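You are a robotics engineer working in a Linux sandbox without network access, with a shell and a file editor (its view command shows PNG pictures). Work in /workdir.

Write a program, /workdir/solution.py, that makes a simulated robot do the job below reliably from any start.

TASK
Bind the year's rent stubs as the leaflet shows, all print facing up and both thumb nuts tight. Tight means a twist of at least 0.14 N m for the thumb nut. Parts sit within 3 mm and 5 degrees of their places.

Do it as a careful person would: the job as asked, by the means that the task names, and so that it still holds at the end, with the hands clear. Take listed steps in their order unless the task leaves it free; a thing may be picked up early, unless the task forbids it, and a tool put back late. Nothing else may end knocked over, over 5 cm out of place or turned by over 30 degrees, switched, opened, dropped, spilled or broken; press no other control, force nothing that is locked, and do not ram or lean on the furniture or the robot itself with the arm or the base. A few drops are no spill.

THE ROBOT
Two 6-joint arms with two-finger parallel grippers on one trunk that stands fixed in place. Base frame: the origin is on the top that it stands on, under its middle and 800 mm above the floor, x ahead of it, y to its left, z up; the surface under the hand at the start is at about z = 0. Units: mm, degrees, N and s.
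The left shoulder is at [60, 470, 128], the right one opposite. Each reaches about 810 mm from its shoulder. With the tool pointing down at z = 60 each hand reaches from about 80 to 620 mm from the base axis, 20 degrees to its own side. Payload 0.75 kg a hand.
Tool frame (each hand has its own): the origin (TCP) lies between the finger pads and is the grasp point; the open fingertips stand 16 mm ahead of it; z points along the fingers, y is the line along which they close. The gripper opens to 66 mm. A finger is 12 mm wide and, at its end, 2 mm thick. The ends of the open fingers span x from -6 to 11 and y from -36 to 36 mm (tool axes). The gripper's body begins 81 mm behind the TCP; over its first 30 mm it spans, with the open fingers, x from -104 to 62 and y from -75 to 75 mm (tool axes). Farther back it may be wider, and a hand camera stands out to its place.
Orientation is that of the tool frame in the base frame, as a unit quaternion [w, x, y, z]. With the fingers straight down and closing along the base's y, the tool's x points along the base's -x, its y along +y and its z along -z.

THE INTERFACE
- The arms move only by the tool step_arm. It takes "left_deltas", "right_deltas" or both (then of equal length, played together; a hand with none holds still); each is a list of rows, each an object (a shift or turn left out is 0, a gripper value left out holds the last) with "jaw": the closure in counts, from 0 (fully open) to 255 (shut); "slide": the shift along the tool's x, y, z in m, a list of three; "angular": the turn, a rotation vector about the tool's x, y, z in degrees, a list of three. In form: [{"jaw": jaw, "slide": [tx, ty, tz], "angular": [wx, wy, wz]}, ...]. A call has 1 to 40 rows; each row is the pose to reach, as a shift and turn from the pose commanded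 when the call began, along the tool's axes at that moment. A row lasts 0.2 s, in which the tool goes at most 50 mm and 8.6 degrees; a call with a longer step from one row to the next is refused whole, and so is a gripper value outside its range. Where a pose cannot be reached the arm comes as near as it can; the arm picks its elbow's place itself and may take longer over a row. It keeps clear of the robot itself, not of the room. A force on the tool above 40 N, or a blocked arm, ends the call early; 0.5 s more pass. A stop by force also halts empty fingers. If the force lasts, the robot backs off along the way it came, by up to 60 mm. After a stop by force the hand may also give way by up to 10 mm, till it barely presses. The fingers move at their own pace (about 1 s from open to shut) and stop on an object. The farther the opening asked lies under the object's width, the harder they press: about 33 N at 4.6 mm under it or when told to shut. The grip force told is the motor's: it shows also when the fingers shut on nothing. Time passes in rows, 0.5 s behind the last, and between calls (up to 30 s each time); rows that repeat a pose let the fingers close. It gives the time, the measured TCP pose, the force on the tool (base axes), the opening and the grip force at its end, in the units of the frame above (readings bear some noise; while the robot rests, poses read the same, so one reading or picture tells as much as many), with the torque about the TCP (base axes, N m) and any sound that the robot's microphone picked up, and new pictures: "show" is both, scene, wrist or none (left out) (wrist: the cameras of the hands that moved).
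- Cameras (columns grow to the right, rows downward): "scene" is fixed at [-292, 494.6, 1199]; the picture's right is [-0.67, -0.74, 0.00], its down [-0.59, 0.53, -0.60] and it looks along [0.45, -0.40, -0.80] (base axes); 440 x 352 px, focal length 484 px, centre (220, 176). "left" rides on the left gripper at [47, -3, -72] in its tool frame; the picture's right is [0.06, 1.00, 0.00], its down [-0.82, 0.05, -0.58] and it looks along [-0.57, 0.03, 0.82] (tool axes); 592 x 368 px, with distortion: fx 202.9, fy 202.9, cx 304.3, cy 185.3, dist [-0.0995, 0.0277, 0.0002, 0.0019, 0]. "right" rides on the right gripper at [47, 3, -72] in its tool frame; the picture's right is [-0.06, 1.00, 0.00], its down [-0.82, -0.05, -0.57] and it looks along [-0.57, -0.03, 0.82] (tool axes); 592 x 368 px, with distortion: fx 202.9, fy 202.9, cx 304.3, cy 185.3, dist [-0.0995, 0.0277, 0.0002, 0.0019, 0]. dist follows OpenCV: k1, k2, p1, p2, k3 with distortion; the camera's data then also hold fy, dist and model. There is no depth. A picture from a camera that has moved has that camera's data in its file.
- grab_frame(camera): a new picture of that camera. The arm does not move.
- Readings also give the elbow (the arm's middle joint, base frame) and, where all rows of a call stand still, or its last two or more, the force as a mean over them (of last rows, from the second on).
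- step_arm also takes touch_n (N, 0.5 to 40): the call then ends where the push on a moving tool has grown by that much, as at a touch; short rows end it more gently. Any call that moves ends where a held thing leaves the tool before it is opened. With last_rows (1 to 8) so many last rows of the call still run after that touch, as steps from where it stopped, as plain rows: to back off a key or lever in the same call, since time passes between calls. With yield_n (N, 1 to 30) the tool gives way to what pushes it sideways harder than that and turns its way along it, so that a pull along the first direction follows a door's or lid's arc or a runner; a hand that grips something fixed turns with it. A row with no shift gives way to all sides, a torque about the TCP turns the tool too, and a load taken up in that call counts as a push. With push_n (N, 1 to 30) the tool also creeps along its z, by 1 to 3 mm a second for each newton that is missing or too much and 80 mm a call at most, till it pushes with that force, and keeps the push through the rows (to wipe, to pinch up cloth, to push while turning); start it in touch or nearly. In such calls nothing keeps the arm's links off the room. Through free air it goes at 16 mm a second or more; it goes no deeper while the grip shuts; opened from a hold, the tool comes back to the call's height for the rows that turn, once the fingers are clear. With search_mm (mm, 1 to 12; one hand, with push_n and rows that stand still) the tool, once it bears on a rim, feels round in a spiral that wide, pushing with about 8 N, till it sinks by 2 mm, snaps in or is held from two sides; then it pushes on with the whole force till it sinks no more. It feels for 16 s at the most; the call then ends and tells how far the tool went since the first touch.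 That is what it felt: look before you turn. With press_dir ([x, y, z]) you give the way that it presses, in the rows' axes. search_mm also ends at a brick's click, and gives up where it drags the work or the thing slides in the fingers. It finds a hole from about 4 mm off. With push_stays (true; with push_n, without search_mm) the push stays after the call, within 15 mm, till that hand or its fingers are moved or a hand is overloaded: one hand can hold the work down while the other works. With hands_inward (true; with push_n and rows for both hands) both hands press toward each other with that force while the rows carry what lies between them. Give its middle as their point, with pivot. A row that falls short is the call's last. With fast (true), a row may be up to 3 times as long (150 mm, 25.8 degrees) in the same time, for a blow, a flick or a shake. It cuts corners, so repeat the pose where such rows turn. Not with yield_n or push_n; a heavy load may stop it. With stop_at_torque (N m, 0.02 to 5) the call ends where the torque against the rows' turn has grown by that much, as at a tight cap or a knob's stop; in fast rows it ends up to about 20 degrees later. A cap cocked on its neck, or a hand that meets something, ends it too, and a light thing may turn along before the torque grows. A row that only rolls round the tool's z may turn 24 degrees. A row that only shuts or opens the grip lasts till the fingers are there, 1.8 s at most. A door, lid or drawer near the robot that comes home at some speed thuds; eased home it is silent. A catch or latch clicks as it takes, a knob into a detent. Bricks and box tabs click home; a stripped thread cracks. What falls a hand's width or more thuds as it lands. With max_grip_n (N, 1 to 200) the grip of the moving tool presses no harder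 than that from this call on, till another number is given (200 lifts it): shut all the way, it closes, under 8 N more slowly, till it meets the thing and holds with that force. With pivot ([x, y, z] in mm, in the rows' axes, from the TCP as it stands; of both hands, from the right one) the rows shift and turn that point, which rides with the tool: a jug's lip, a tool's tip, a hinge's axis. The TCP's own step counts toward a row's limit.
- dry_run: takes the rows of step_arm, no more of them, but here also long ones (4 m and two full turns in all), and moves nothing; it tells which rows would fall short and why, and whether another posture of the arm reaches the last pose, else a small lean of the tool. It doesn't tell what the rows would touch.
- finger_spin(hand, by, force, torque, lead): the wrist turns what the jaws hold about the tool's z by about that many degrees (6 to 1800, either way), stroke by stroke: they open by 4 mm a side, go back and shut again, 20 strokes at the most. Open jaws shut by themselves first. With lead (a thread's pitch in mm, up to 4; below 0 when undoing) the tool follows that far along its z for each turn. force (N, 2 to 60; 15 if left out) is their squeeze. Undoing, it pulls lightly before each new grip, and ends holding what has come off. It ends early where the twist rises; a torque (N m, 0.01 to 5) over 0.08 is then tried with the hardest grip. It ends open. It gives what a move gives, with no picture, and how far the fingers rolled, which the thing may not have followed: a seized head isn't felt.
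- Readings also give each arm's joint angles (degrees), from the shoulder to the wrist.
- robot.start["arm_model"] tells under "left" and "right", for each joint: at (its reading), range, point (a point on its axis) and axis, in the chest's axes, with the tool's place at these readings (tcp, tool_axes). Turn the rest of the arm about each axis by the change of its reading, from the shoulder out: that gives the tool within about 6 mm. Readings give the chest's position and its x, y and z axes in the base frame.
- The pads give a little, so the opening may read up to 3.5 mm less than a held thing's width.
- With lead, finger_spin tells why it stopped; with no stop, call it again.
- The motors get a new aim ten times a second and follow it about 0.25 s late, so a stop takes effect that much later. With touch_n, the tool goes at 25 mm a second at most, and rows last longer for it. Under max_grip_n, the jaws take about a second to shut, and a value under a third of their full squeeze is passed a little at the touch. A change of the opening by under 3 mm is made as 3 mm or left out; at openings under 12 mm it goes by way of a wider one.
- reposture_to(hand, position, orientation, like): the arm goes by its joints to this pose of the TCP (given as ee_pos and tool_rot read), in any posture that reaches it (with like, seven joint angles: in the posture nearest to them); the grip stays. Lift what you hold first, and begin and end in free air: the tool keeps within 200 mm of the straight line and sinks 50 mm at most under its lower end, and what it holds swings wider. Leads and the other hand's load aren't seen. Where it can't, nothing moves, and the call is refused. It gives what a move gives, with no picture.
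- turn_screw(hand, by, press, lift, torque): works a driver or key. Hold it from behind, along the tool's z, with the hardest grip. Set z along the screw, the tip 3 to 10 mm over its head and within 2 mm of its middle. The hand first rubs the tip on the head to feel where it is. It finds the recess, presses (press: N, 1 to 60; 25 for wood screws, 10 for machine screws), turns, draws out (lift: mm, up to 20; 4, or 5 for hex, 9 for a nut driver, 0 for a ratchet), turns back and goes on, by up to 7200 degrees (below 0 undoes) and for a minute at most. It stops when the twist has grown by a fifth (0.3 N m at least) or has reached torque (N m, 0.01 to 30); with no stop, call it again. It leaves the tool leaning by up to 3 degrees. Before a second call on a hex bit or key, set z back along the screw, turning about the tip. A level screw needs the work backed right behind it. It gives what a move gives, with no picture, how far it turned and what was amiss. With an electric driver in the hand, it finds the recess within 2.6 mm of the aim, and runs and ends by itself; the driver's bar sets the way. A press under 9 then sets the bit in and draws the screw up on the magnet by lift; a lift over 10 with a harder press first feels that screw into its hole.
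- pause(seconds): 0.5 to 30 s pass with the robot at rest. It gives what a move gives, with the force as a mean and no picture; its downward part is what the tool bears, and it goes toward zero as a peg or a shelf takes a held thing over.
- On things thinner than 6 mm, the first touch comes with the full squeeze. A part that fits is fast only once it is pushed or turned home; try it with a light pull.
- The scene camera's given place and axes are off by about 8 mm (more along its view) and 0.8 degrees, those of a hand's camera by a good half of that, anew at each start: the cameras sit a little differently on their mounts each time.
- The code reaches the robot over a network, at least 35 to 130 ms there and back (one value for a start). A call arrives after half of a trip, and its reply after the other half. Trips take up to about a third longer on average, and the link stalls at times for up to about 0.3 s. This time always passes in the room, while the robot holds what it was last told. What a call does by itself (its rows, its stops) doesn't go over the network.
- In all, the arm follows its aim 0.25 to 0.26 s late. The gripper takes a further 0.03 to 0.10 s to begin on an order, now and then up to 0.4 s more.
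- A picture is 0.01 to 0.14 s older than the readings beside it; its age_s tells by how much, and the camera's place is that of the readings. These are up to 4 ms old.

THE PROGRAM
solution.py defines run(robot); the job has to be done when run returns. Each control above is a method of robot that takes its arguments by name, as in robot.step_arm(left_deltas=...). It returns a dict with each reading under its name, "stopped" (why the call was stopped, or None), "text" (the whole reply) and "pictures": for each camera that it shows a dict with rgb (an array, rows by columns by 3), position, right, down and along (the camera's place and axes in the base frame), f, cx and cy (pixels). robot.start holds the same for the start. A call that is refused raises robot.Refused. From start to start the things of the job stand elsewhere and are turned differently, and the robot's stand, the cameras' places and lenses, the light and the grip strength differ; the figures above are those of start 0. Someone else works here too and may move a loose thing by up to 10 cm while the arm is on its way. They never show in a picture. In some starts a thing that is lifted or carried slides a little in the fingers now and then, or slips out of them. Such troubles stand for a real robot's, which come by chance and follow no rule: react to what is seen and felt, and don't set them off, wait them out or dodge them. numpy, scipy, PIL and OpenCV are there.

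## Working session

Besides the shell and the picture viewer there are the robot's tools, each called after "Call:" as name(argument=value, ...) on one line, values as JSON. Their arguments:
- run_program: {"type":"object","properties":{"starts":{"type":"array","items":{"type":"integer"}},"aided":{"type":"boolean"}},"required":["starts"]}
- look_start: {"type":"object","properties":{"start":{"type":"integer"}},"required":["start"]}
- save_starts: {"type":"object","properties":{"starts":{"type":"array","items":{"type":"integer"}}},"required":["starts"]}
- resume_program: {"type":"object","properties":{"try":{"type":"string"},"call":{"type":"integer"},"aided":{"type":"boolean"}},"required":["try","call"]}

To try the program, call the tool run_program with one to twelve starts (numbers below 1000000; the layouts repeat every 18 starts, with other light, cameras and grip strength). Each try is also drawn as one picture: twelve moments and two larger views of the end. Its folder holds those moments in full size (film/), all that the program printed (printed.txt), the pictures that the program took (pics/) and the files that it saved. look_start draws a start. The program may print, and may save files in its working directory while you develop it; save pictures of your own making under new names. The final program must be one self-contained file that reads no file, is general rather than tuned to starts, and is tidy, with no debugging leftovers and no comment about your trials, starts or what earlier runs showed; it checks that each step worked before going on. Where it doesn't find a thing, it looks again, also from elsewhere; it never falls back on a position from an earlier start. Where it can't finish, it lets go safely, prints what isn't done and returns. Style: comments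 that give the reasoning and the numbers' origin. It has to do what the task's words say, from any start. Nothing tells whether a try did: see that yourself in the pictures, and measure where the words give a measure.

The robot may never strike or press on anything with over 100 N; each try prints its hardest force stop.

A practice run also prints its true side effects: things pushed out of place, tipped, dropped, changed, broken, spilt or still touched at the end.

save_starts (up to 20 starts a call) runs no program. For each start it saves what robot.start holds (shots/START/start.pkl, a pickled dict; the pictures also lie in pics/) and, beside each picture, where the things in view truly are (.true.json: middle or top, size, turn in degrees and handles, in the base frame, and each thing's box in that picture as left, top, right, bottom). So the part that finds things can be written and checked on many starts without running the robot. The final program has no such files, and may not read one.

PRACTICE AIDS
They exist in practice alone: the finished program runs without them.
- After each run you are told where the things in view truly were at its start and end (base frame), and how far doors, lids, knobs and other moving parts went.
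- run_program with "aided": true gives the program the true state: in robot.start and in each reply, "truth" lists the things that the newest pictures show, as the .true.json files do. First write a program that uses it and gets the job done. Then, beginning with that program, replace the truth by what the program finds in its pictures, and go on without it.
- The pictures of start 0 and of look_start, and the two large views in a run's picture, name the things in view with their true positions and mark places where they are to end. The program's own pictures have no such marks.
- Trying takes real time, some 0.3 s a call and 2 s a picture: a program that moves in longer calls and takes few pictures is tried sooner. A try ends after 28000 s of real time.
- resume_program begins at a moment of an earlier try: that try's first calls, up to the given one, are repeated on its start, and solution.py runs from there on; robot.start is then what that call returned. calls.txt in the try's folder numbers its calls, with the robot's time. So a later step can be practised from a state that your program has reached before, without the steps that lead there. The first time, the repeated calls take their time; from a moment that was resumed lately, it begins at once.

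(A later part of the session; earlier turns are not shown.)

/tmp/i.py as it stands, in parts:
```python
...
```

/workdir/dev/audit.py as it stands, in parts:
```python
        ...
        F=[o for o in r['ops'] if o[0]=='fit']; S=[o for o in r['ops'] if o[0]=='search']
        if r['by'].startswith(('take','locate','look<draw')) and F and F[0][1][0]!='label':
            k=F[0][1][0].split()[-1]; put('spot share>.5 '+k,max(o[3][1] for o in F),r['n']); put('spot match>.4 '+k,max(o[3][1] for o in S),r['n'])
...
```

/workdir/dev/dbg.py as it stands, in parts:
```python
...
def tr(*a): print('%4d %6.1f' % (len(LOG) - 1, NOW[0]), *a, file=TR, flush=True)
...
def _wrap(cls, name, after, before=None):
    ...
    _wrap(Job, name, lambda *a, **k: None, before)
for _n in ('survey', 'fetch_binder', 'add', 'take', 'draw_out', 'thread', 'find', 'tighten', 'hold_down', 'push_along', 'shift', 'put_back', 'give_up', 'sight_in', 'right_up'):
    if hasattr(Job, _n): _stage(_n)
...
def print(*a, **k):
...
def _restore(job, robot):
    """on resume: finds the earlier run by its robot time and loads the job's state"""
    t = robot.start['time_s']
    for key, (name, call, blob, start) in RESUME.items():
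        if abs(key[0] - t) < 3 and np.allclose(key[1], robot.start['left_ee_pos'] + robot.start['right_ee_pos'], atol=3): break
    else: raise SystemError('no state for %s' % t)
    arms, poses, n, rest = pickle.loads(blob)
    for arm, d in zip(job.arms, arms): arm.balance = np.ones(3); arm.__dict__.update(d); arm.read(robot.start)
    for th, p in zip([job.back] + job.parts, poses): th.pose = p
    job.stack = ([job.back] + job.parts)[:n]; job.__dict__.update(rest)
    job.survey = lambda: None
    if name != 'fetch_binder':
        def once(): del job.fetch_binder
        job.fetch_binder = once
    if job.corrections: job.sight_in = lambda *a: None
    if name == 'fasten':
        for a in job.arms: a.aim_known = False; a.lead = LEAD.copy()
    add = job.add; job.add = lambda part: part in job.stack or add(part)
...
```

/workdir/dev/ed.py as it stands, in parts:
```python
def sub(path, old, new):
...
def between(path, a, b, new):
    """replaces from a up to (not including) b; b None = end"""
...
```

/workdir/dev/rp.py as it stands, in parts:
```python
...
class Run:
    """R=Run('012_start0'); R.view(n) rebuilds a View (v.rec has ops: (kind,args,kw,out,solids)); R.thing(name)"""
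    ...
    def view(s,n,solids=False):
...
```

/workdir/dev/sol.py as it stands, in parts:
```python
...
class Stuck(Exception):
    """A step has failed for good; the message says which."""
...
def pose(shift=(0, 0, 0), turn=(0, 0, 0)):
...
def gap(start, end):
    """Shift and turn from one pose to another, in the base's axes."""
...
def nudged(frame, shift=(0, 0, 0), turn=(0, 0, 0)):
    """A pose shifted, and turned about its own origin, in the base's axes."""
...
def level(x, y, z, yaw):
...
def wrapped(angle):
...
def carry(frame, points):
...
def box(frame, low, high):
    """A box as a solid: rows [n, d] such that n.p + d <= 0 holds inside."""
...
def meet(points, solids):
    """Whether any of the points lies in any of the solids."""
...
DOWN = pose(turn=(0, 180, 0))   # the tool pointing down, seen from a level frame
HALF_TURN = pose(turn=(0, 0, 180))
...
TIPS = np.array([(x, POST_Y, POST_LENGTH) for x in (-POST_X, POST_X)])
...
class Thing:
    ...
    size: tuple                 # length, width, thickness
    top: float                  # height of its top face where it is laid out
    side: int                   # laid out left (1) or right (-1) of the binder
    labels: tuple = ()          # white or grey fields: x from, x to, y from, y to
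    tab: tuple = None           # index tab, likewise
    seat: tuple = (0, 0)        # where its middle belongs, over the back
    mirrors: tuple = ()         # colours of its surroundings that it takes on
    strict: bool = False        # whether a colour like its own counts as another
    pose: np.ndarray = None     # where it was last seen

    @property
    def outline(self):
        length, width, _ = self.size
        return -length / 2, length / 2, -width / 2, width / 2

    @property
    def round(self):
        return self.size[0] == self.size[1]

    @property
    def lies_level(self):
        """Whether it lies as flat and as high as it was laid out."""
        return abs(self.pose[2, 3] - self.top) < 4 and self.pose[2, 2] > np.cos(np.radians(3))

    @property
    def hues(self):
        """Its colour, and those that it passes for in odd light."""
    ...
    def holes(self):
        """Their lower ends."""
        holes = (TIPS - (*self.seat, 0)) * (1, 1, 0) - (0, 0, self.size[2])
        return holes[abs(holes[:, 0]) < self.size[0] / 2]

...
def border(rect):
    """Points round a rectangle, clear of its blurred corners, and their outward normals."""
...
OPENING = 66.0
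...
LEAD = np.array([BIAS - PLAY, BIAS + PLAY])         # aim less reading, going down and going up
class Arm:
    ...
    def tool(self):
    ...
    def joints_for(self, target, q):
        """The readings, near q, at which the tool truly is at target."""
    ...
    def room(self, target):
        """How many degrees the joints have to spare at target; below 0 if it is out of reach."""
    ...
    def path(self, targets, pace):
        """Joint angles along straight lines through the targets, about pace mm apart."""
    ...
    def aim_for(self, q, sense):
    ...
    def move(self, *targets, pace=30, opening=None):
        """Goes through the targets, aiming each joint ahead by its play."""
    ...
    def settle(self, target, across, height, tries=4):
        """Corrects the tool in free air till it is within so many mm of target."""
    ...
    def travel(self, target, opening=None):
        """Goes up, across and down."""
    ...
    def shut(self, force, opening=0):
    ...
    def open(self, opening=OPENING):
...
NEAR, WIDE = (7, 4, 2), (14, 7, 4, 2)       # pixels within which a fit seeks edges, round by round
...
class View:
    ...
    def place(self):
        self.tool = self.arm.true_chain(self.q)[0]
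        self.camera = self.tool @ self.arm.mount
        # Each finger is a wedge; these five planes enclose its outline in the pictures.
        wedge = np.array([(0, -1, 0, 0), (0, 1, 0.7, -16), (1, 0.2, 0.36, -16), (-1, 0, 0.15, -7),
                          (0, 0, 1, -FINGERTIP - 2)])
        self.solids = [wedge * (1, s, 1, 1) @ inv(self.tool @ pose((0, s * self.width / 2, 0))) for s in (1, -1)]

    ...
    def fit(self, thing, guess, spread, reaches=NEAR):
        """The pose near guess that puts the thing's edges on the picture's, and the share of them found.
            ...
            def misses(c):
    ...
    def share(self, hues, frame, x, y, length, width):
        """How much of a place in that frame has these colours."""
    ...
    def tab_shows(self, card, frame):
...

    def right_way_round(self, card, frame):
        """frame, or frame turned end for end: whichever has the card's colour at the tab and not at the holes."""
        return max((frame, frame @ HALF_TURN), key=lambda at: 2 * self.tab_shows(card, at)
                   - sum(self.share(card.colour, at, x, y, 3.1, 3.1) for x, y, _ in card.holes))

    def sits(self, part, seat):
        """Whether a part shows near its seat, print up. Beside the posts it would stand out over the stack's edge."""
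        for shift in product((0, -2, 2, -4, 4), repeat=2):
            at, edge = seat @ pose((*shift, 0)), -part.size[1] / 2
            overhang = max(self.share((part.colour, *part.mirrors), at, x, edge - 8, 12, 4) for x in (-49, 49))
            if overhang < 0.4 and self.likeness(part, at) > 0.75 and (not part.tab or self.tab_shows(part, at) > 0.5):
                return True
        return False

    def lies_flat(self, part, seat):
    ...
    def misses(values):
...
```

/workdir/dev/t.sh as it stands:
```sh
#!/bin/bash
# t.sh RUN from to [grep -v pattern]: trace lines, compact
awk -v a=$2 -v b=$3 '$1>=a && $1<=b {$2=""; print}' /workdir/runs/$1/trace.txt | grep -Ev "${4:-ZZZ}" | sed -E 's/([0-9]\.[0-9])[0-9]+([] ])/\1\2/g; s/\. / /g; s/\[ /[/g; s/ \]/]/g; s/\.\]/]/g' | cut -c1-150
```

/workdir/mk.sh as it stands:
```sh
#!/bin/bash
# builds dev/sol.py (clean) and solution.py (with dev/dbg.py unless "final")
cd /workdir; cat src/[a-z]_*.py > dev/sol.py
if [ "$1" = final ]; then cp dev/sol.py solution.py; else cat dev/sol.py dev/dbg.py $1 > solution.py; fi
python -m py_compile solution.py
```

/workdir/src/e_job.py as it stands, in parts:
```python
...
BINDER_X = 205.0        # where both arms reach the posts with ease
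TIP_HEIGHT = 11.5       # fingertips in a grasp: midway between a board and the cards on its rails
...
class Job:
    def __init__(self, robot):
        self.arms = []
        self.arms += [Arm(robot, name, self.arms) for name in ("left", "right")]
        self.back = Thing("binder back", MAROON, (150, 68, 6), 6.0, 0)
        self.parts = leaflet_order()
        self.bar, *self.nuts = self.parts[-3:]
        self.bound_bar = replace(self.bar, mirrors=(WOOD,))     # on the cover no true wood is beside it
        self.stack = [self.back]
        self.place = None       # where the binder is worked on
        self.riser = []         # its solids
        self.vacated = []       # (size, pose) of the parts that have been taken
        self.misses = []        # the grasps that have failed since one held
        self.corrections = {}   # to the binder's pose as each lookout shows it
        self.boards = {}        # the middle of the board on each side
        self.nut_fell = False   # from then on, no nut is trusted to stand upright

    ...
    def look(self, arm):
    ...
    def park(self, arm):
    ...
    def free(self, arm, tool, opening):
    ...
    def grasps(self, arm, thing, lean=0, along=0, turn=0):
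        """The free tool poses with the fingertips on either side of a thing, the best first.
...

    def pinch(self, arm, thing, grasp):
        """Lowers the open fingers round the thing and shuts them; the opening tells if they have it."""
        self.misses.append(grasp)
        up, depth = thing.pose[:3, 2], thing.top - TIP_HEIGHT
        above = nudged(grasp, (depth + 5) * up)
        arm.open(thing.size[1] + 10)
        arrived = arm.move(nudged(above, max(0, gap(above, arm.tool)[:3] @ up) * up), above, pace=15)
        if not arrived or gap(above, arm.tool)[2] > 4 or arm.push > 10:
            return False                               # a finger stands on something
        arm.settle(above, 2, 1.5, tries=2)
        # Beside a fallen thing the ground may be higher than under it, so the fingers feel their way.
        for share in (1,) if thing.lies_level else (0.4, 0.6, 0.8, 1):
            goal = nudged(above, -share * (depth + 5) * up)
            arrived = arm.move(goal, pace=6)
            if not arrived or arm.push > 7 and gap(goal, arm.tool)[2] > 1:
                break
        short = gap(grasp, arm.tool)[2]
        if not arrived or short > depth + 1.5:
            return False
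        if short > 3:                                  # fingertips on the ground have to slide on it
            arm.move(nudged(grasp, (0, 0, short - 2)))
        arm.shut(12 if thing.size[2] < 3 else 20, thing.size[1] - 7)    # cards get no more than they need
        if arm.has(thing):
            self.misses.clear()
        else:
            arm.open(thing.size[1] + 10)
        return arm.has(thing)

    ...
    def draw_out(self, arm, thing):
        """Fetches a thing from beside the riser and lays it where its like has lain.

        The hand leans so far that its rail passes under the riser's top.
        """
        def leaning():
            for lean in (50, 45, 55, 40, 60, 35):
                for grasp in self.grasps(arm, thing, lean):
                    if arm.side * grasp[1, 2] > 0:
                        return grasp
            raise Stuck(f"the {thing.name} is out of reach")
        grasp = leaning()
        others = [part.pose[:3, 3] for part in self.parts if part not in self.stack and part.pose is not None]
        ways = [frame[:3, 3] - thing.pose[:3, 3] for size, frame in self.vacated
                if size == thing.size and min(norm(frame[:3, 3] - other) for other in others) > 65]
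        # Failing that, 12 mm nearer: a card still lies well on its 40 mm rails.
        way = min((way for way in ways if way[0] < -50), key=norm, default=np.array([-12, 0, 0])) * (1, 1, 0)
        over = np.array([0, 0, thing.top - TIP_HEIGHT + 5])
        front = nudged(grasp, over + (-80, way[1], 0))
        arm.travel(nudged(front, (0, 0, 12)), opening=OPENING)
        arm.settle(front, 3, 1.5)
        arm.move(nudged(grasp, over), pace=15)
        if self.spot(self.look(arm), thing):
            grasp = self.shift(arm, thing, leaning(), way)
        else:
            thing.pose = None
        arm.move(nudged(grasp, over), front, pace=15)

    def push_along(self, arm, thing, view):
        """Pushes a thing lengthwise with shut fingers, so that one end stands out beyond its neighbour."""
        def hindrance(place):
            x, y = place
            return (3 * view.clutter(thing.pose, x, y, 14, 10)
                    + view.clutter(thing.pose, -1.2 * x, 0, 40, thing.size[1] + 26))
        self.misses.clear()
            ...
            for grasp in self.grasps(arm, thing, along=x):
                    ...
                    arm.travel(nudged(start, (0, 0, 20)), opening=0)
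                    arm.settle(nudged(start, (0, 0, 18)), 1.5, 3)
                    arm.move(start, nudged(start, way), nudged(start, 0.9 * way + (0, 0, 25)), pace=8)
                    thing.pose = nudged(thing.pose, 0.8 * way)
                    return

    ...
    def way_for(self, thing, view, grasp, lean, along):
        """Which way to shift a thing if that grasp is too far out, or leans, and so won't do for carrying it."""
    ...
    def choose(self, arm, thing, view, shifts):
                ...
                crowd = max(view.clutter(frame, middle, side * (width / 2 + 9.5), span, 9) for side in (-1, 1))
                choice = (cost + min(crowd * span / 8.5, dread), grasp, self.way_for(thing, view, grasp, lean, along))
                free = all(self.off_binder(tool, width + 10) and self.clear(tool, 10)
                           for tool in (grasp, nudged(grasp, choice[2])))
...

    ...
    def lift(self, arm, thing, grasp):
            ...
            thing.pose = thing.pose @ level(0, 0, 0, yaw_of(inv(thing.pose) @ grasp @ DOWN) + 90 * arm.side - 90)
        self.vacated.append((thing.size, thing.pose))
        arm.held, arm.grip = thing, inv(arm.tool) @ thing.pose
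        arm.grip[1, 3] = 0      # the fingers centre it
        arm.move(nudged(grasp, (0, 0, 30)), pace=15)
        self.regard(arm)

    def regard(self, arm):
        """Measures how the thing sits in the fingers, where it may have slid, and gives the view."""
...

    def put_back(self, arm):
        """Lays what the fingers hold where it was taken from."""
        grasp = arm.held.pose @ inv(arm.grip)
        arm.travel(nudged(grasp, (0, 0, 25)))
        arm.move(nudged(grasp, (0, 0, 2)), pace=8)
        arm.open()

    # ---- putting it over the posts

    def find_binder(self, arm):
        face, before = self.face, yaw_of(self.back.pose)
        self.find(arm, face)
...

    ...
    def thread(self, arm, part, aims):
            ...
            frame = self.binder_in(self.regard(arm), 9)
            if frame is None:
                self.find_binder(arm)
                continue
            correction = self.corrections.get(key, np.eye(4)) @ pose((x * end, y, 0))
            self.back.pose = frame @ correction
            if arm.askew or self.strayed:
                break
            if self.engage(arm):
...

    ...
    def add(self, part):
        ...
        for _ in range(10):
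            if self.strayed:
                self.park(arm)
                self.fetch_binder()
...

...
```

```bash
cd /workdir && ls -lt dev | head -40; cat dev/ed.py; ls runs | awk -F_ '{print $1}' | uniq -c | tr '\n' ' '
```

```text
total 76320
-rw-r--r-- 1 agent agent     2079 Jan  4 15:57 fing2.py
-rw-r--r-- 1 agent agent     1430 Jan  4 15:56 fing.py
-rw-r--r-- 1 agent agent    85996 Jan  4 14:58 sol.py
-rw-r--r-- 1 agent agent     2724 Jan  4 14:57 audit.py
-rw-r--r-- 1 agent agent      677 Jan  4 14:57 ts.py
-rw-r--r-- 1 agent agent      709 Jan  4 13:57 pl.py
-rw-r--r-- 1 agent agent      935 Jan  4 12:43 nz.py
-rw-r--r-- 1 agent agent     1043 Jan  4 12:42 ba.py
-rw-r--r-- 1 agent agent     4141 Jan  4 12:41 rp.py
-rw-r--r-- 1 agent agent     1980 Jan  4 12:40 col.py
-rw-r--r-- 1 agent agent     1347 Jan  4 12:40 ex.py
-rw-r--r-- 1 agent agent     7304 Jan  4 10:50 dbg.py
-rw-r--r-- 1 agent agent      847 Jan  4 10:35 x5.py
-rw-r--r-- 1 agent agent      799 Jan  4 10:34 cf.py
-rw-r--r-- 1 agent agent      902 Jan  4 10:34 cf2.py
-rw-r--r-- 1 agent agent      567 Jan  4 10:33 lag.py
-rw-r--r-- 1 agent agent    17131 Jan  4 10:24 resume.py
-rw-r--r-- 1 agent agent      862 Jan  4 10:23 ns.py
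-rw-r--r-- 1 agent agent      506 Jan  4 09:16 x4.py
-rw-r--r-- 1 agent agent     1898 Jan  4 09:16 x3.py
-rw-r--r-- 1 agent agent      624 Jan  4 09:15 sink.py
-rw-r--r-- 1 agent agent      722 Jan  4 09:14 hold.py
-rw-r--r-- 1 agent agent      756 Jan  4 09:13 bc.py
-rw-r--r-- 1 agent agent     1064 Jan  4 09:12 nuttilt.py
-rw-r--r-- 1 agent agent     1121 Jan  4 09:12 ne2.py
-rw-r--r-- 1 agent agent      528 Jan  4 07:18 nc.py
-rw-r--r-- 1 agent agent     1164 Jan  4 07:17 nut.py
-rw-r--r-- 1 agent agent     1013 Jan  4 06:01 sum.py
-rw-r--r-- 1 agent agent     1132 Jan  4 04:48 x2.py
-rw-r--r-- 1 agent agent     1257 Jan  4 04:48 tw.py
-rw-r--r-- 1 agent agent     1317 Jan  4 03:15 st.py
-rw-r--r-- 1 agent agent     1294 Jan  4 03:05 x1.py
-rwxr-xr-x 1 agent agent      279 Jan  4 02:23 t.sh
-rw-r--r-- 1 agent agent     1057 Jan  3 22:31 holes.py
-rw-r--r-- 1 agent agent     1090 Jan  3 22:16 play.py
-rw-r--r-- 1 agent agent      626 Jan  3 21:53 res.py
-rw-r--r-- 1 agent agent      545 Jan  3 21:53 ed.py
-rw-r--r-- 1 agent agent      893 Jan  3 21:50 lay.py
-rw-r--r-- 1 agent agent     1373 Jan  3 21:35 t.py
def sub(path, old, new):
    s=open('/workdir/'+path).read()
    assert s.count(old)==1,(s.count(old),old[:60])
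    open('/workdir/'+path,'w').write(s.replace(old,new))
def between(path, a, b, new):
    """replaces from a up to (not including) b; b None = end"""
    s=open('/workdir/'+path).read()
    assert s.count(a)==1,(s.count(a),a)
    i=s.index(a); j=len(s) if b is None else s.index(b,i+1)
    open('/workdir/'+path,'w').write(s[:i]+new+s[j:])
A,B,C,D,E='src/a_head.py','src/b_things.py','src/c_arm.py','src/d_vision.py','src/e_job.py'
      1 003       1 004       1 005       3 006       1 007       1 008       1 009       1 010       4 011       2 012       3 013       1 014       1 015       3 016       4 017       1 018       1 019       1 020       1 021       1 022       1 023       1 024       1 025       1 026       6 027       6 028       1 029       1 030       6 031       4 032       2 033       2 034       4 035       4 036       8 037       8 039       1 040       2 041       8 042       8 043       8 044       8 045       8 046 
```

```bash
cd /workdir && cat dev/res.py; for i in 1 2 3 5; do echo "--- x$i"; cat dev/x$i.py; done; for r in runs/0[23]*; do [ -f $r/trace.txt ] || continue; awk -v r=$(basename $r) '/== add/{part=$0; sub(/.*add/,"",part)} /== tighten|== fasten|== run_down/{part="tight"} /held thing left|DROP/ && part!="tight" && part !~ /nut/{d=1; printf "%s c%s: ", r, $1} d && /SPOT|REST|INPLACE.* 1/{ $1="";$2=""; print; d=0} END{if(d)print "none"}' $r/trace.txt; done | cut -c1-130
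```

```text
# res.py RUN[:stagecount] ... -> dev/resume.py with the states; prints the call numbers
import sys,pickle,base64,zlib; sys.path.insert(0,'/workdir/dev')
out={}
for a in sys.argv[1:]:
    run,k=a.split(':'); L,V,S=pickle.load(open(f'/workdir/runs/{run}/log.pkl','rb'))
    t,(name,call,blob)=list(S.items())[int(k)]; rep=L[call][2]
    out[(t,tuple(rep['left_ee_pos']+rep['right_ee_pos']))]=(name,call,blob,L[0][2]); print(run,name,'call',call,'t',t)
open('/workdir/dev/resume.py','w').write('import base64,zlib\nRESUME=pickle.loads(zlib.decompress(base64.b64decode(%r)))\n'%base64.b64encode(zlib.compress(pickle.dumps(out))))
--- x1
def _x(job):
    arm, t = job.arms[1], job.parts[1]
    job.take(arm, t)
    place = level(125, -120, 1.6, -90)
    def lay():
        g = place @ inv(arm.grip); g = nudged(g, (0, 0, max(0, 17 - g[2, 3])))
        arm.travel(nudged(g, (0, 0, 20))); arm.move(g, pace=8); arm.open(); t.pose = place
    lay()
    for depth, force, lean in ((1, 12, 0), (4, 12, 0), (8, 12, 0), (4, 25, 0), (3, 12, 15), (3, 12, -15), (3, 12, 35), (3, 12, -35)):
        arm.move(arm.rise(60)); g = job.grasps(arm, t)[0]; arm.move(g @ pose((8, 0, -45)), opening=OPENING)
        if not job.spot(arm.look(), t): print('lost'); break
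        g = level(*t.pose[:2, 3], 0, yaw_of(g @ DOWN)) @ DOWN @ pose(turn=(0, lean, 0)) @ pose((0, 0, -FINGERTIP))
        g = nudged(g, (0, 0, 6 * abs(np.sin(np.radians(lean)))))
        arm.open(62); arm.move(nudged(g, (0, 0, 8))); arm.settle(nudged(g, (0, 0, 5)), 1.5, 1.5); arm.move(nudged(g, (0, 0, -depth)), pace=3)
        z, f = gap(g, arm.tool)[2], arm.push
        arm.shut(force); w = arm.width; arm.move(nudged(g, (0, 0, 30)), pace=6)
        print(depth, force, lean, 'z %.1f F %.1f w %.1f -> %.1f' % (z, f, w, arm.width))
        if arm.has(t): arm.look(); arm.move(nudged(g, (0, 0, 3)), pace=6)
        arm.open(); arm.move(arm.rise(80)); arm.reset_aim()
Job.work = _x
--- x2
# induced drops
import random
_RNG = random.Random(); _DUE = {}; _DONE = set()
_oldregard = Job.regard
def _regard(job, arm):
    if arm.held.name not in _DONE and arm.held.name not in _DUE: _DUE[arm.held.name] = _RNG.uniform(0.15, 1.0)
    return _oldregard(job, arm)
Job.regard = _regard
_oldstep = Arm.step
def _step(arm, rows, **o):
    if arm.held and arm.held.name in _DUE and len(rows) > 5:
        name = arm.held.name; k = max(1, int(_DUE.pop(name) * len(rows)) - 1); _DONE.add(name)
        rows = [dict(r) for r in (rows + [rows[-1]] * 2)[:k + 2]]; rows[k]['jaw'] = jaw_for(arm.held.size[1] + 6)
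        tr('INDUCED left the tool', name, k)
        origin = arm._origin
        arm.call("step_arm", **{arm.name + "_deltas": rows})
        arm.aim, arm.aim_known = arm.aim_for(arm.q, 0), False
        raise Dropped
    return _oldstep(arm, rows, **o)
Arm.step = _step; Arm._origin = None
_oldadd = Job.add
def _add(job, part):
    t0 = len(LOG)
    try: _oldadd(job, part)
    except Stuck as e:
        print('FAILED', e); job.give_up(); part.pose = None; job.misses.clear()
Job.add = _add
Job.tighten = lambda *a: None
--- x3
# nut drops: bare binder, the nut is dropped again and again on its way to the posts
import random
_RNG = random.Random(); _DUE = []
_oldstep = Arm.step
def _step(arm, rows, **o):
    if arm.held and _DUE and len(rows) > 5:
        k = max(1, int(_DUE.pop() * len(rows)) - 1)
        rows = [dict(r) for r in (rows + [rows[-1]] * 2)[:k + 2]]; rows[k]['jaw'] = jaw_for(arm.held.size[1] + 6)
        tr('INDUCED left the tool', k)
        arm.call("step_arm", **{arm.name + "_deltas": rows})
        arm.aim, arm.aim_known = arm.aim_for(arm.q, 0), False
        raise Dropped
    return _oldstep(arm, rows, **o)
Arm.step = _step
def _truth(tag):
    t = [e[2]['truth'] for e in LOG if e[2].get('truth')][-1]
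    tr('TRUTH', tag, [(x['centre'], x.get('tilt')) for x in (t if isinstance(t, list) else sum(t.values(), [])) if 'nut' in x['name']])
def _work(job):
    job.survey(); job.fetch_binder(); arm, other = job.arms; job.sight_in(arm, -1); job.park(arm)
    for part in job.parts[0:8:2]: job.add(part)
    nut = job.nuts[0]; failed = 0
    for i in range(24):
        try:
            if not job.take(arm, nut):
                tr('SWAP'); job.park(arm); arm, other = other, arm; continue
            _truth('held')
            if arm.side < 0: arm.travel(job.overhead(1))
            else: arm.travel(level(240, 260, 40, -90) @ DOWN)
            _DUE[:] = [_RNG.uniform(0.3, 1.0)]
            arm.travel(job.overhead(-1) if arm.side > 0 else level(290, 10, 120, 0) @ DOWN)
            raise Dropped
        except Dropped:
            _DUE.clear(); nut.pose = arm.tool @ arm.grip; arm.open(30); job.nut_fell = True
        except Stuck as e:
            print('FAILED', e); job.give_up(); job.misses.clear(); nut.pose = None; failed += 1
            if failed > 1: break
        if arm.side < 0: job.park(arm); arm, other = other, arm
        job.find(arm, nut); _truth('fell')
Job.work = _work
--- x5
# hangs every part on purpose
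def _slide(job, arm):
    rng = np.random.default_rng(len(LOG))
    free = POST_LENGTH + 6 - job.height - max(0, FINGERTIP - arm.grip[2, 3] - arm.held.size[2])
    for i in range(8):
        a = rng.uniform(0, 2 * np.pi); off = np.array([np.cos(a), np.sin(a), 0]) * 3
        arm.move(job.over_tips(arm, -6), pace=4)
        goal = nudged(job.over_tips(arm, -min(15, free)), off)
        arm.move(goal, pace=6)
        v = job.regard(arm)
        s = POST_LENGTH - carry(inv(job.back.pose) @ v.tool @ arm.grip, arm.held.holes)[:, 2]
        tr('TRY', round(free, 1), s, arm.push)
        if s.min() < min(15, free) - 2.7 or free < 13: break
    else: print('not hung', arm.held.name)
Job.slide_down = _slide
Job.tighten = lambda *a: None
_oldadd = Job.add
Job.add = lambda job, part: part.round or _oldadd(job, part)
028_start1 c82: none
028_start9 c100:   INPLACE pink divider 1.0
028_start9 c266: 028_start9 c333: 028_start9 c362: 028_start9 c374: none
031_start1 c217:   SPOT v62 blue stub block True [294.34 374.21 19.68] yaw -113 tilt [0. 0.] share 0.89
031_start2 c252:   SPOT v71 blue stub block True [153.19 49.45 14.74] yaw -95 tilt [0. 8.] share 0.93
031_start2 c324:   SPOT v85 cover True [ 183.86 -155.37 17.67] yaw -98 tilt [0. 0.] share 0.85
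031_start3 c228:   SPOT v69 blue divider True [ 328.48 -268.98 16.7 ] yaw -82 tilt [ 0. -0.] share 1.00
031_start3 c242:   SPOT v72 blue divider True [ 287.97 -209.49 16.57] yaw -68 tilt [ 2. 10.] share 0.96
031_start3 c256:   SPOT v75 blue divider True [168.18 -56.85 16.28] yaw 156 tilt [-11. -5.] share 1.00
031_start5 c394:   SPOT v122 clamp bar True [200.26 163.43 11.27] yaw -57 tilt [-9. 2.] share 0.55
031_start9 c203:   SPOT v60 green divider True [ 319.04 -206.73 16.22] yaw -92 tilt [-0. -0.] share 1.00
032_start10 c294:   INPLACE yellow divider 1.0
032_start11 c475:   SPOT v122 blue divider True [155.05 -37.26 3.99] yaw 97 tilt [-0. -9.] share 0.98
034_start15 c346:   SPOT v147 right thumb nut True [195.73 104.66 22. ] yaw -90 tilt [ 0. -0.] share 1.00
035_start12 c350:   REST v93 90 [269.77 70.87 10.5 -66. ] from [252.05 72.14 8.39] {0: -7, 45: -6, 90: 0, 135: -3, 180: -11} 1.96
035_start15 c82:   INPLACE pink stub block 1
035_start17 c173:   REST v51 0 [227.23 167.58 16.04 0. ] from [227.14 171. 17. ] {0: 0, 45: -20, 90: -33, 135: -20, 180: -3} 2.14
035_start17 c213:   REST v61 0 [199.23 166.67 16.19 0. ] from [199.95 167.25 17. ] {0: 0, 45: -18, 90: -31, 135: -19, 180: -5} 2.1
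035_start17 c231:   REST v66 0 [200.52 168.88 15.48 0. ] from [200.74 169.58 17. ] {0: 0, 45: -20, 90: -33, 135: -20, 180: -4} 2.1
036_start1 c332:   REST v89 90 [248.77 94.22 9.22 100. ] from [244. 98. 17.] 0.48
036_start15 c479:   REST v123 180 [236.34 124.78 13.48 0. ] from [234. 126. 17.] 0.71
036_start15 c1130:   REST v228 180 [277.88 249.57 13.26 0. ] from [276. 248. 17.] 0.67
036_start17 c139:   SPOT v41 green stub block True [286.53 196.33 19.98] yaw -86 tilt [0. 0.] share 1.00
036_start17 c175:   SPOT v50 blue stub block True [282.5 332.46 20.51] yaw -87 tilt [ 0. -0.] share 0.92
036_start17 c306:   REST v83 45 [276.93 72.14 10.84 -50. ] from [276. 78. 17.] 0.80
036_start17 c700:   REST v170 25 [226.78 91.83 13.64 -70. ] from [224. 96. 17.] 0.81
037_start18 c165:   SPOT v52 yellow divider True [ 222.96 -131.51 21.05] yaw -66 tilt [-0. -0.] share 0.98
037_start22 c108:   SPOT v35 pink divider True [ 291.67 -169.39 18.73] yaw -55 tilt [ 0. -1.] share 0.95
037_start28 c186:   SPOT v56 green stub block True [157.69 33.59 26.25] yaw -131 tilt [-3. 33.] share 0.82
037_start30 c289:   SPOT v82 clamp bar True [168.49 193.5 12.5 ] yaw -104 tilt [ 0. -0.] share 0.99
037_start33 c84:   SPOT v30 pink stub block True [282.74 272.51 27.26] yaw -91 tilt [ 3. -14.] share 1.00
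037_start34 c186:   SPOT v57 green divider True [ 370.36 -151.35 13.75] yaw -76 tilt [1. 8.] share 1.00
037_start35 c150:   SPOT v47 yellow divider True [153.22 -63.26 11.91] yaw -38 tilt [ 4. 16.] share 0.97
039_start112 c107:   INPLACE pink divider 1
039_start112 c212:   SPOT v65 blue stub block True [191.96 23.02 70. ] yaw -83 tilt [ 0. 34.] share 0.62
039_start112 c260:   SPOT v75 blue divider True [ 245.04 -166.82 19.17] yaw -54 tilt [-0. -0.] share 0.94
039_start24 c166:   SPOT v52 green stub block True [177.6 124.1 29.77] yaw -141 tilt [-5. 36.] share 0.83
```

```bash
cd /workdir && grep -l "w .* -> " runs/0[23]*/printed.txt | while read f; do echo $f; cat $f; done; dev/t.sh 046_start64 377 402 "search" | cut -c1-135; python dev/rp.py 046_start64 2 1 86 87 113 109
```

```text
runs/030_start4/printed.txt
1 12 0 z 0.8 F 10.2 w 51.3 -> 51.3
4 12 0 z 0.9 F 13.9 w 51.3 -> 51.3
8 12 0 z 1.0 F 26.3 w 61.4 -> 37.5
4 25 0 z 1.0 F 18.8 w 51.1 -> 51.1
3 12 15 z -0.0 F 11.2 w 51.3 -> 51.3
3 12 -15 z 2.2 F 19.8 w 51.3 -> 51.3
3 12 35 z -1.2 F 9.8 w 51.3 -> 51.3
3 12 -35 z 2.9 F 18.0 w 51.3 -> 51.3
The stubs are bound and both thumb nuts are tight.
cpu 3
377  SPOT v113 cover True [192.8 -180.1 3.0] yaw -91 tilt [0 0] share 0.92
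377  CHOICE (array([0 , 0 , 9.5, 0 , -0 , 180]), array([-0., 0., 0]))
379  move r [193 -180 24] err [0.2 0.4 -0.2 0.1 -0.0 -0.0] F [1.3, 0.5, 3.4] w 61.6
380  move r [193 -180 19] err [0.4 0.4 4.0 0.2 -0.1 -0.0] F [-1.7, -2.2, 16.5] w 61.2
381  move r [193 -188 58] err [1.5 0.6 0.3 0 0.1 -0.0] F [-0.6, 0.2, 1.7] w 65.9
382  SPOT v114 cover True [192.3 -180.1 2.6] yaw -91 tilt [1 2] share 0.87
382  CHOICE (array([-12 , 0 , 9.5, 0 , 0 , 180]), array([-0., 0., 0]))
384  move r [192 -168 24] err [2.0 0.7 0.5 -0.0 -0.1 -0.3] F [1.3, -0.5, 2.0] w 62.0
385  move r [192 -168 24] err [0.4 1.4 0.3 0.1 0 -0.0] F [2.8, 5.3, -2.0] w 62.0
386  move r [192 -168 19] err [0.3 1.7 3.8 0.3 -0.3 0.0] F [-0.6, -0.4, 15.7] w 61.6
387  move r [191 -187 57] err [-0.6 0.4 -0.4 0.2 0.0 -0.1] F [-0.4, 0.8, 2.9] w 65.7
388  SPOT v115 cover True [192.6 -179.9 3.1] yaw -91 tilt [0 0] share 0.91
388  CHOICE (array([12 , 0 , 9.5, 0 , -0 , 180]), array([-0., 0., 0]))
390  move r [192 -192 24] err [0.0 0.4 -0.4 -0.0 -0.0 -0.0] F [0.1, -1.8, 5.4] w 61.6
391  move r [192 -192 20] err [0.2 0.4 4.0 0.0 -0.1 -0.0] F [-2.5, -1.8, 17.9] w 61.0
392  move r [192 -188 58] err [-1.1 0.9 0.3 -0.1 -0.0 -0.2] F [0.7, 0.4, 3.2] w 65.9
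393  SPOT v116 cover True [192.7 -179.9 3] yaw -91 tilt [0 0] share 0.92
393  CHOICE (array([2.78, 0 , 9.78, 15.69, -0 , 179.3]), array([-0.41, -30 , 0]))
393  == shift ['right', 'cover']
395  move r [193 -183 24] err [0.7 0.4 1.4 -0.2 0 0.0] F [-0.2, 1.0, 2.3] w 62.0
396  move r [193 -183 20] err [1.5 0.8 5.0 0.0 -0.2 -0.0] F [-2.0, -4.1, 16.0] w 61.5
397  move r [193 -188 58] err [0.0 -0.6 -0.2 -0.1 0.1 -0.0] F [1.7, 0.8, 2.7] w 65.5
398  SPOT v117 cover True [192.4 -179.9 2.9] yaw -91 tilt [0 4] share 0.79
398  CHOICE (array([-2.78, -0 , 9.78, -0 , -10 , -0]), array([-9.93, 28.31, 0]))
398  == push_along ['right', 'cover']
399  move r [191 -253 33] err [0.7 0.3 -0.4 -0.0 0.1 -0.3] F [0.1, 0.8, 2.7] w 13.4
400  TEXT step_arm stopped in row 7 (right hand): the force on the tool passed its limit at 50 N (the readings are from after the stop)
400  move r [191 -215 38] err [1.2 -36.1 -21.9 -2.4 0.3 -0.6] F [0.2, 1.5, 5.2] w 0.0 STOPPED
401  move r [193 -251 120] err [-1.0 -2.2 -0.2 0.3 -0.0 -0.1] F [0.6, 0.1, -4.0] w 0.0
```

View /tmp/m.png

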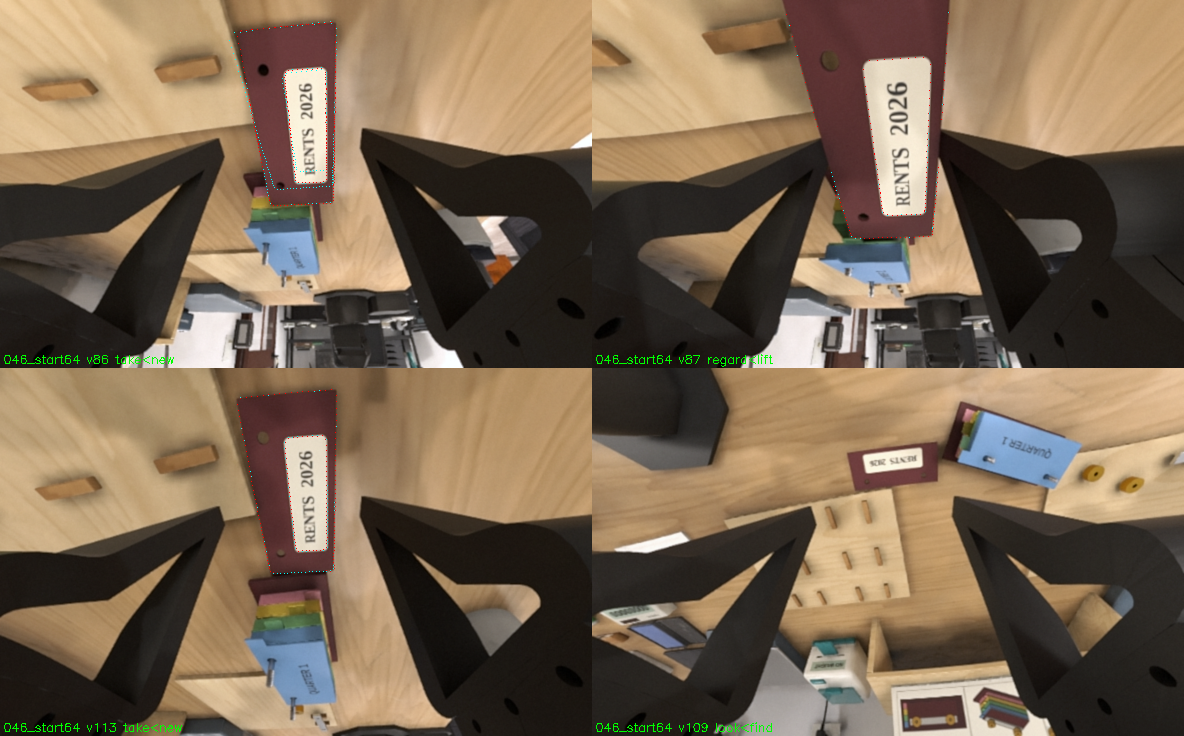

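```bash
cd /workdir && cp -r src /tmp/src_046 && cat > /tmp/e.py <<'E'
import sys; sys.path.insert(0,'dev')
from ed import *
sub(D,"(0, 1, 0.7, -16), (1, 0.2, 0.36, -16)","(0, 1, 0.7, -14), (1, -0.05, 0.2, -13)")
# askew first
sub(E,'''            if frame is None:
                self.find_binder(arm)
                continue
            correction''','''            if arm.askew:
                break
            if frame is None:
                self.find_binder(arm)
                continue
            correction''')
sub(E,"            if arm.askew or self.strayed:\n","            if self.strayed:\n")
# home
sub(B,"    pose: np.ndarray = None     # where it was last seen\n","""    pose: np.ndarray = None     # where it was last seen
    home: np.ndarray = None     # where it was first taken from
    face_down: bool = False
    hidden: tuple = ()          # the labels on its lower face

    def turn_over(self):
        \"\"\"Gives it the look that it has after half a turn about its length.\"\"\"
        self.face_down, self.labels, self.hidden = not self.face_down, self.hidden, self.labels
        if self.tab:
            self.tab = (*self.tab[:2], -self.tab[3], -self.tab[2])
""")
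sub(B,'''        holes = (TIPS - (*self.seat, 0)) * (1, 1, 0) - (0, 0, self.size[2])
''','''        holes = (TIPS - (*self.seat, 0)) * (1, -1 if self.face_down else 1, 0) - (0, 0, self.size[2])
''')
sub(E,"        self.vacated = []       # (size, pose) of the parts that have been taken\n","")
sub(E,'''        ways = [frame[:3, 3] - thing.pose[:3, 3] for size, frame in self.vacated
                if size == thing.size and min(norm(frame[:3, 3] - other) for other in others) > 65]
''','''        ways = [gap(thing.pose, part.home)[:3] for part in self.stack
                if part.size == thing.size and min(norm(part.home[:3, 3] - other) for other in others) > 65]
''')
sub(E,'''        self.vacated.append((thing.size, thing.pose))
''','''        if thing.home is None:
            thing.home = thing.pose
''')
sub(E,'''        arm.move(nudged(grasp, (0, 0, 30)), pace=15)
        self.regard(arm)
''','''        # What has fallen in between the index tabs would lift the binder, so it is drawn out first.
        tabs = box(self.back.pose, (58, -29, -20), (78, 29, self.height - self.back.top - 3))
        out = 18 * self.back.pose[:3, 0] * meet(carry(thing.pose, border(thing.outline)[0]), [tabs])
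        arm.move(nudged(grasp, out), nudged(grasp, out + (0, 0, 30)), pace=15)
        self.regard(arm)
''')
between(E,'    def put_back','    # ---- putting it over','''    def put_back(self, arm):
        """Lays what the fingers hold where it was laid out or, failing that, where it was last taken from."""
        thing = arm.held
        thing.pose = next((place for place in (thing.home, thing.home @ HALF_TURN)
                           if self.free(arm, place @ inv(arm.grip), OPENING)), thing.pose)
        grasp = thing.pose @ inv(arm.grip)
        arm.travel(nudged(grasp, (0, 0, 25)))
        arm.move(nudged(grasp, (0, 0, 2)), pace=8)
        arm.open()

''')
E
python /tmp/e.py && ./mk.sh && cat > /tmp/a.py <<'E'
import sys; sys.path.insert(0,'dev')
from rp import *
R=Run('046_start67'); j=R.job
print(j.arms[0].limits.T, j.arms[0].axes, j.arms[0].pivots)
for x,z in ((200,200),(200,260),(240,200),(240,260),(200,320)):
  for arm in j.arms:
    for yaw in (0,180):
        T=pose((x,0,z),(-90*arm.side,0,0))@level(0,0,10,yaw)@DOWN
        arm.q=arm.joints_for(level(220, 300 * arm.side, 180, -90 * arm.side) @ DOWN,arm.rest)
        P=arm.path([T@pose((0,0,-60)),T],30)
        print(x,z,arm.name,yaw,T[:3,2],wrapped(arm.joints_for(T,arm.rest)).round(),P[-1].round(),round(arm.room(T)),abs(np.diff(P,axis=0)).max().round())
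E
python /tmp/a.py
```

```text
[[-175. -104.    2. -175. -105. -175.]
 [ 175.   70.  178.  175.  126.  175.]] [[ 0.    0.   -1.  ]
 [ 0.8   0.6   0.  ]
 [ 0.8   0.6   0.  ]
 [-0.59  0.79 -0.15]
 [ 0.8   0.6  -0.  ]
 [ 0.01 -0.02  1.  ]] [[ 60.09 469.68  80.  ]
 [ 60.09 469.68 128.  ]
 [165.53 328.23 377.9 ]
 [283.67 169.59 407.7 ]
 [342.74  90.36 422.7 ]
 [341.24  92.26 318.  ]]
200 200 left 0 [ 0. -1. -0.] [ 62.   6. 131. 144.  53. -66.] [ 62.   6. 131. 144.  53. -66.] 31 12.0
200 200 left 180 [-0. -1. -0.] [ 62.   6. 131. 144.  53. 114.] [ 62.   6. 131. 144.  53. 114.] 31 6.0
200 200 right 0 [ 0.  1. -0.] [ 62.   6. 131. 144.  53. -66.] [ 62.   6. 131. 144.  53. -66.] 31 12.0
200 200 right 180 [-0.  1. -0.] [ 62.   6. 131. 144.  53. 114.] [ 62.   6. 131. 144.  53. 114.] 31 6.0
200 260 left 0 [ 0. -1. -0.] [ 62.  -2. 127. 136.  43. -55.] [ 62.  -2. 127. 136.  43. -55.] 39 11.0
200 260 left 180 [-0. -1. -0.] [ 62.  -2. 127. 137.  43. 124.] [ 62.  -2. 127. 137.  43. 124.] 38 6.0
200 260 right 0 [ 0.  1. -0.] [ 62.  -2. 127. 136.  44. -55.] [ 62.  -2. 127. 136.  44. -55.] 39 11.0
200 260 right 180 [-0.  1. -0.] [ 62.  -2. 127. 137.  43. 124.] [ 62.  -2. 127. 137.  43. 124.] 38 6.0
240 200 left 0 [ 0. -1. -0.] [ 55.   9. 126. 136.  55. -61.] [ 55.   9. 126. 136.  55. -61.] 39 10.0
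240 200 left 180 [-0. -1. -0.] [ 55.   9. 127. 136.  55. 119.] [ 55.   9. 127. 136.  55. 119.] 39 6.0
240 200 right 0 [ 0.  1. -0.] [ 55.   9. 126. 136.  55. -61.] [ 55.   9. 126. 136.  55. -61.] 39 10.0
240 200 right 180 [-0.  1. -0.] [ 55.   9. 126. 136.  55. 119.] [ 55.   9. 126. 136.  55. 119.] 39 6.0
240 260 left 0 [ 0. -1. -0.] [ 55.   1. 122. 129.  47. -50.] [ 55.   1. 122. 129.  47. -50.] 46 9.0
240 260 left 180 [-0. -1. -0.] [ 55.   1. 122. 129.  47. 130.] [ 55.   1. 122. 129.  47. 130.] 45 6.0
240 260 right 0 [ 0.  1. -0.] [ 55.   1. 122. 129.  47. -49.] [ 55.   1. 122. 129.  47. -49.] 46 9.0
240 260 right 180 [-0.  1. -0.] [ 55.   1. 122. 129.  47. 130.] [ 55.   1. 122. 129.  47. 130.] 45 6.0
200 320 left 0 [ 0. -1. -0.] [ 62.  -8. 120. 125.  35. -41.] [ 62.  -8. 120. 125.  35. -41.] 50 10.0
200 320 left 180 [-0. -1. -0.] [ 62.  -8. 120. 125.  35. 139.] [ 62.  -8. 120. 125.  35. 139.] 36 6.0
200 320 right 0 [ 0.  1. -0.] [ 62.  -8. 120. 125.  35. -41.] [ 62.  -8. 120. 125.  35. -41.] 50 10.0
200 320 right 180 [-0.  1. -0.] [ 62.  -8. 120. 125.  35. 139.] [ 62.  -8. 120. 125.  35. 139.] 36 6.0
```

```bash
cd /workdir && cat > /tmp/a.py <<'E'
import sys,glob,os; sys.path.insert(0,'dev')
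from rp import *
out=[]
for d in sorted(glob.glob('runs/03[5-9]_*')+glob.glob('runs/04[0-6]_*')):
    try: R=Run(os.path.basename(d))
    except Exception as e: continue
    for n,x in enumerate(R.V):
        o=[o for o in x['ops'] if o[0]=='fit' and 'divider' in o[1][0]]
        if o and x['by'].startswith(('take','look<draw')):
            f,sh=max((k[3] for k in o),key=lambda f:f[1])
            if sh<=.5: continue
            v=R.view(n); card=replace(R.thing(o[0][1][0])); sc=[]
            for k in range(2):
                for at in (f,f@HALF_TURN):
                    sc.append((v.tab_shows(card,at),sum(v.share(card.colour,at,x,y,3.1,3.1) for x,y,_ in card.holes)))
                card.turn_over()
            sc=np.array(sc); s=sc@(2,-1)
            out.append((s[:2].max()-s[2:].max(),R.name,n,card.name,round(sh,2),sc.round(1).tolist()))
out.sort(); print(len(out),np.percentile([o[0] for o in out],(1,5,25,50)))
for o in out[:8]: print(o)
E
python /tmp/a.py
```

```text
272 [1.1  1.84 2.   2.  ]
(np.float64(-0.1111111111111111), '043_start43', 77, 'blue divider', np.float64(0.65), [[0.0, 2.0], [0.0, 0.4], [0.0, 0.3], [0.0, 2.0]])
(np.float64(0.0), '043_start43', 67, 'blue divider', np.float64(0.55), [[0.8, 2.0], [1.0, 2.0], [1.0, 2.0], [0.0, 1.9]])
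(np.float64(0.0), '043_start43', 70, 'blue divider', np.float64(0.65), [[1.0, 2.0], [0.0, 2.0], [0.0, 2.0], [1.0, 2.0]])
(np.float64(1.5555555555555556), '044_start46', 43, 'yellow divider', np.float64(1.0), [[0.8, 0.4], [0.0, 2.0], [0.0, 2.0], [0.0, 0.3]])
(np.float64(1.5833333333333333), '039_start101', 71, 'blue divider', np.float64(0.71), [[1.0, 1.0], [1.0, 2.0], [0.0, 2.0], [0.2, 1.0]])
(np.float64(1.5833333333333333), '046_start68', 44, 'yellow divider', np.float64(0.98), [[0.8, 0.0], [0.0, 2.0], [0.0, 2.0], [0.0, 0.0]])
(np.float64(1.6666666666666667), '044_start50', 50, 'yellow divider', np.float64(0.97), [[1.0, 0.6], [0.0, 2.0], [0.0, 2.0], [0.2, 0.6]])
(np.float64(1.7777777777777777), '037_start35', 74, 'blue divider', np.float64(1.0), [[1.0, 0.9], [0.0, 2.0], [0.0, 2.0], [0.0, 0.7]])
```

```bash
cd /workdir && cat > /tmp/e.py <<'E'
import sys; sys.path.insert(0,'dev')
from ed import *
between(D,'    def right_way_round','    def sits','''    def right_way_round(self, card, frame):
        """frame, or frame turned end for end: whichever has the card's colour at the tab and not at the holes.

        If only its mirror image agrees with the picture, the card is noted as turned over.
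        """
        def agreement(at):      # 2 if tab and holes both agree, 0 if only one of them does
            holes = sum(self.share(card.colour, at, x, y, 3.1, 3.1) for x, y, _ in card.holes)
            return 2 * self.tab_shows(card, at) - holes
        for _ in range(2):
            if max(map(agreement, (frame, frame @ HALF_TURN))) < 0.8:
                card.turn_over()
        return max((frame, frame @ HALF_TURN), key=agreement)

''')
between(E,'    def pinch','        arm.shut(12 if','''    def descend(self, arm, thing, grasp):
        """Lowers the fingers beside the thing, to the grasp or to the ground. False if they don't get below its top."""
        up, depth = thing.pose[:3, 2], thing.top - TIP_HEIGHT
        above = nudged(grasp, (depth + 5) * up)
        arrived = arm.move(nudged(above, max(0, gap(above, arm.tool)[:3] @ up) * up), above, pace=15)
        if not arrived or gap(above, arm.tool)[2] > 4 or arm.push > 10:
            return False                               # a finger stands on something
        arm.settle(above, 2, 1.5, tries=2)
        # Beside a fallen thing the ground may be higher than under it, so the fingers feel their way.
        for share in (1,) if thing.lies_level else (0.4, 0.6, 0.8, 1):
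            goal = nudged(above, -share * (depth + 5) * up)
            arrived = arm.move(goal, pace=6)
            if not arrived or arm.push > 7 and gap(goal, arm.tool)[2] > 1:
                break
        return arrived and gap(grasp, arm.tool)[2] <= depth + 1.5

    def pinch(self, arm, thing, grasp):
        """Lowers the open fingers round the thing and shuts them; the opening tells if they have it."""
        self.misses.append(grasp)
        arm.open(thing.size[1] + 10)
        if not self.descend(arm, thing, grasp):
            return False
        if (short := gap(grasp, arm.tool)[2]) > 3:      # fingertips on the ground have to slide on it
            arm.move(nudged(grasp, (0, 0, short - 2)))
''')
sub(E,'''                    arm.settle(nudged(start, (0, 0, 18)), 1.5, 3)
                    arm.move(start, nudged(start, way), nudged(start, 0.9 * way + (0, 0, 25)), pace=8)
''','''                    if not self.descend(arm, thing, start):
                        break
                    start[2, 3] = arm.tool[2, 3] + 0.5      # fingertips that are pushed over the ground dig in
                    arm.move(start, nudged(start, way), nudged(start, 0.9 * way + (0, 0, 25)), pace=8)
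''')
sub(E,'''                choice = (cost + min(crowd * span / 8.5, dread), grasp, self.way_for(thing, view, grasp, lean, along))
''','''                # A board's edge or rail looks like any wood; only a miss nearby tells of it.
                doubt = sum(max(0, 0.5 - norm(gap(grasp, miss)[:3]) / 80) for miss in self.misses)
                choice = (cost + min(crowd * span / 8.5, dread) + doubt, grasp,
                          self.way_for(thing, view, grasp, lean, along))
''')
sub(E,'''    # ---- putting it over the posts
''','''    def hand_over(self, giver, taker):
        """Turns a part print up: it is held on edge above the desk, and the other hand takes it from behind."""
        part = giver.held
        giver.travel(pose((BINDER_X + 35, 0, 240), (-90 * giver.side, 0, 0)) @ DOWN)
        self.regard(giver)
        part.turn_over()
        part.pose = giver.tool @ giver.grip @ pose((0, 0, -part.size[2]), (180, 0, 0))

        def grasp():            # 28 mm from the giver's fingers
            along = carry(inv(part.pose), giver.tool[:3, 3])[0]
            return self.grasps(taker, part, along=along - np.copysign(28, along))[0]
        for distance in (70, 45, 45):
            taker.travel(grasp() @ pose((0, 0, -distance)), opening=OPENING)
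            view = taker.look()
            part.pose, share = max((view.fit(part, guess, (8, 8, 8, 4, 4, 4), (28, *WIDE))
                                    for guess in (part.pose, part.pose @ HALF_TURN)), key=lambda fit: fit[1])
        if share < 0.5 or not self.pinch(taker, part, grasp()):
            raise Stuck(f"the {part.name} couldn't be turned over")
        giver.open()
        giver.move(giver.tool @ pose((0, 0, -80)), pace=15)
        self.park(giver)
        self.lift(taker, part, grasp())

    # ---- putting it over the posts
''')
sub(E,'''                    arm, other = other, arm
                    continue
''','''                    arm, other = other, arm
                    if arm.side == part.side and part.pose is None:     # neither hand sees its print
                        part.turn_over()
                    continue
                if part.face_down:
                    self.hand_over(arm, other)
                    arm, other = other, arm
''')
E
python /tmp/e.py && sed -i "s/'sight_in', 'right_up')/'sight_in', 'right_up', 'hand_over')/" dev/dbg.py && cat >> dev/dbg.py <<'E'
_wrap(Thing, 'turn_over', lambda out, t: tr('TURNED', t.name, t.face_down))
E
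python dev/res.py 046_start67:-1; sed -n 90,100p runs/046_start67/calls.txt | cut -c1-150
```

```text
046_start67 add call 67 t 138.9
90 173.2 s step_arm
91 173.3 s grab_frame
92 179.9 s step_arm
93 179.9 s grab_frame
94 184.3 s step_arm
95 184.4 s grab_frame
96 187.8 s step_arm
97 187.9 s grab_frame
98 190.5 s step_arm
99 190.6 s grab_frame
100 193.6 s step_arm
```

```bash
cd /workdir && python - <<'E'
import sys; sys.path.insert(0,'dev')
from ed import *
sub('dev/res.py',"run,k=a.split(':');","run,k,*c=a.split(':');")
sub('dev/res.py',"; rep=L[call][2]\n","\n    if c: name,call='fasten',int(c[0]); t=L[call][2]['time_s']\n    rep=L[call][2]\n")
sub('dev/dbg.py',"a.aim_known = False; a.lead = LEAD.copy()","a.aim_known = False; a.aim = a.aim_for(a.q, 0)")
sub('dev/dbg.py',"    job.survey = lambda: None\n","""    job.survey = lambda: None
    for th in job.parts:
        if th in job.stack or name == 'fasten' and th is job.parts[n - 1]: th.home = th.pose
""")
E
python dev/res.py 046_start67:-1:92; cat > dev/x6.py <<'E'
# stop after N parts
_oldadd = Job.add
def _add(job, part):
    _oldadd(job, part)
    raise Stuck('enough')
Job.add = _add
E
./mk.sh "dev/resume.py dev/x6.py"
```

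```text
046_start67 fasten call 92 t 179.9
```

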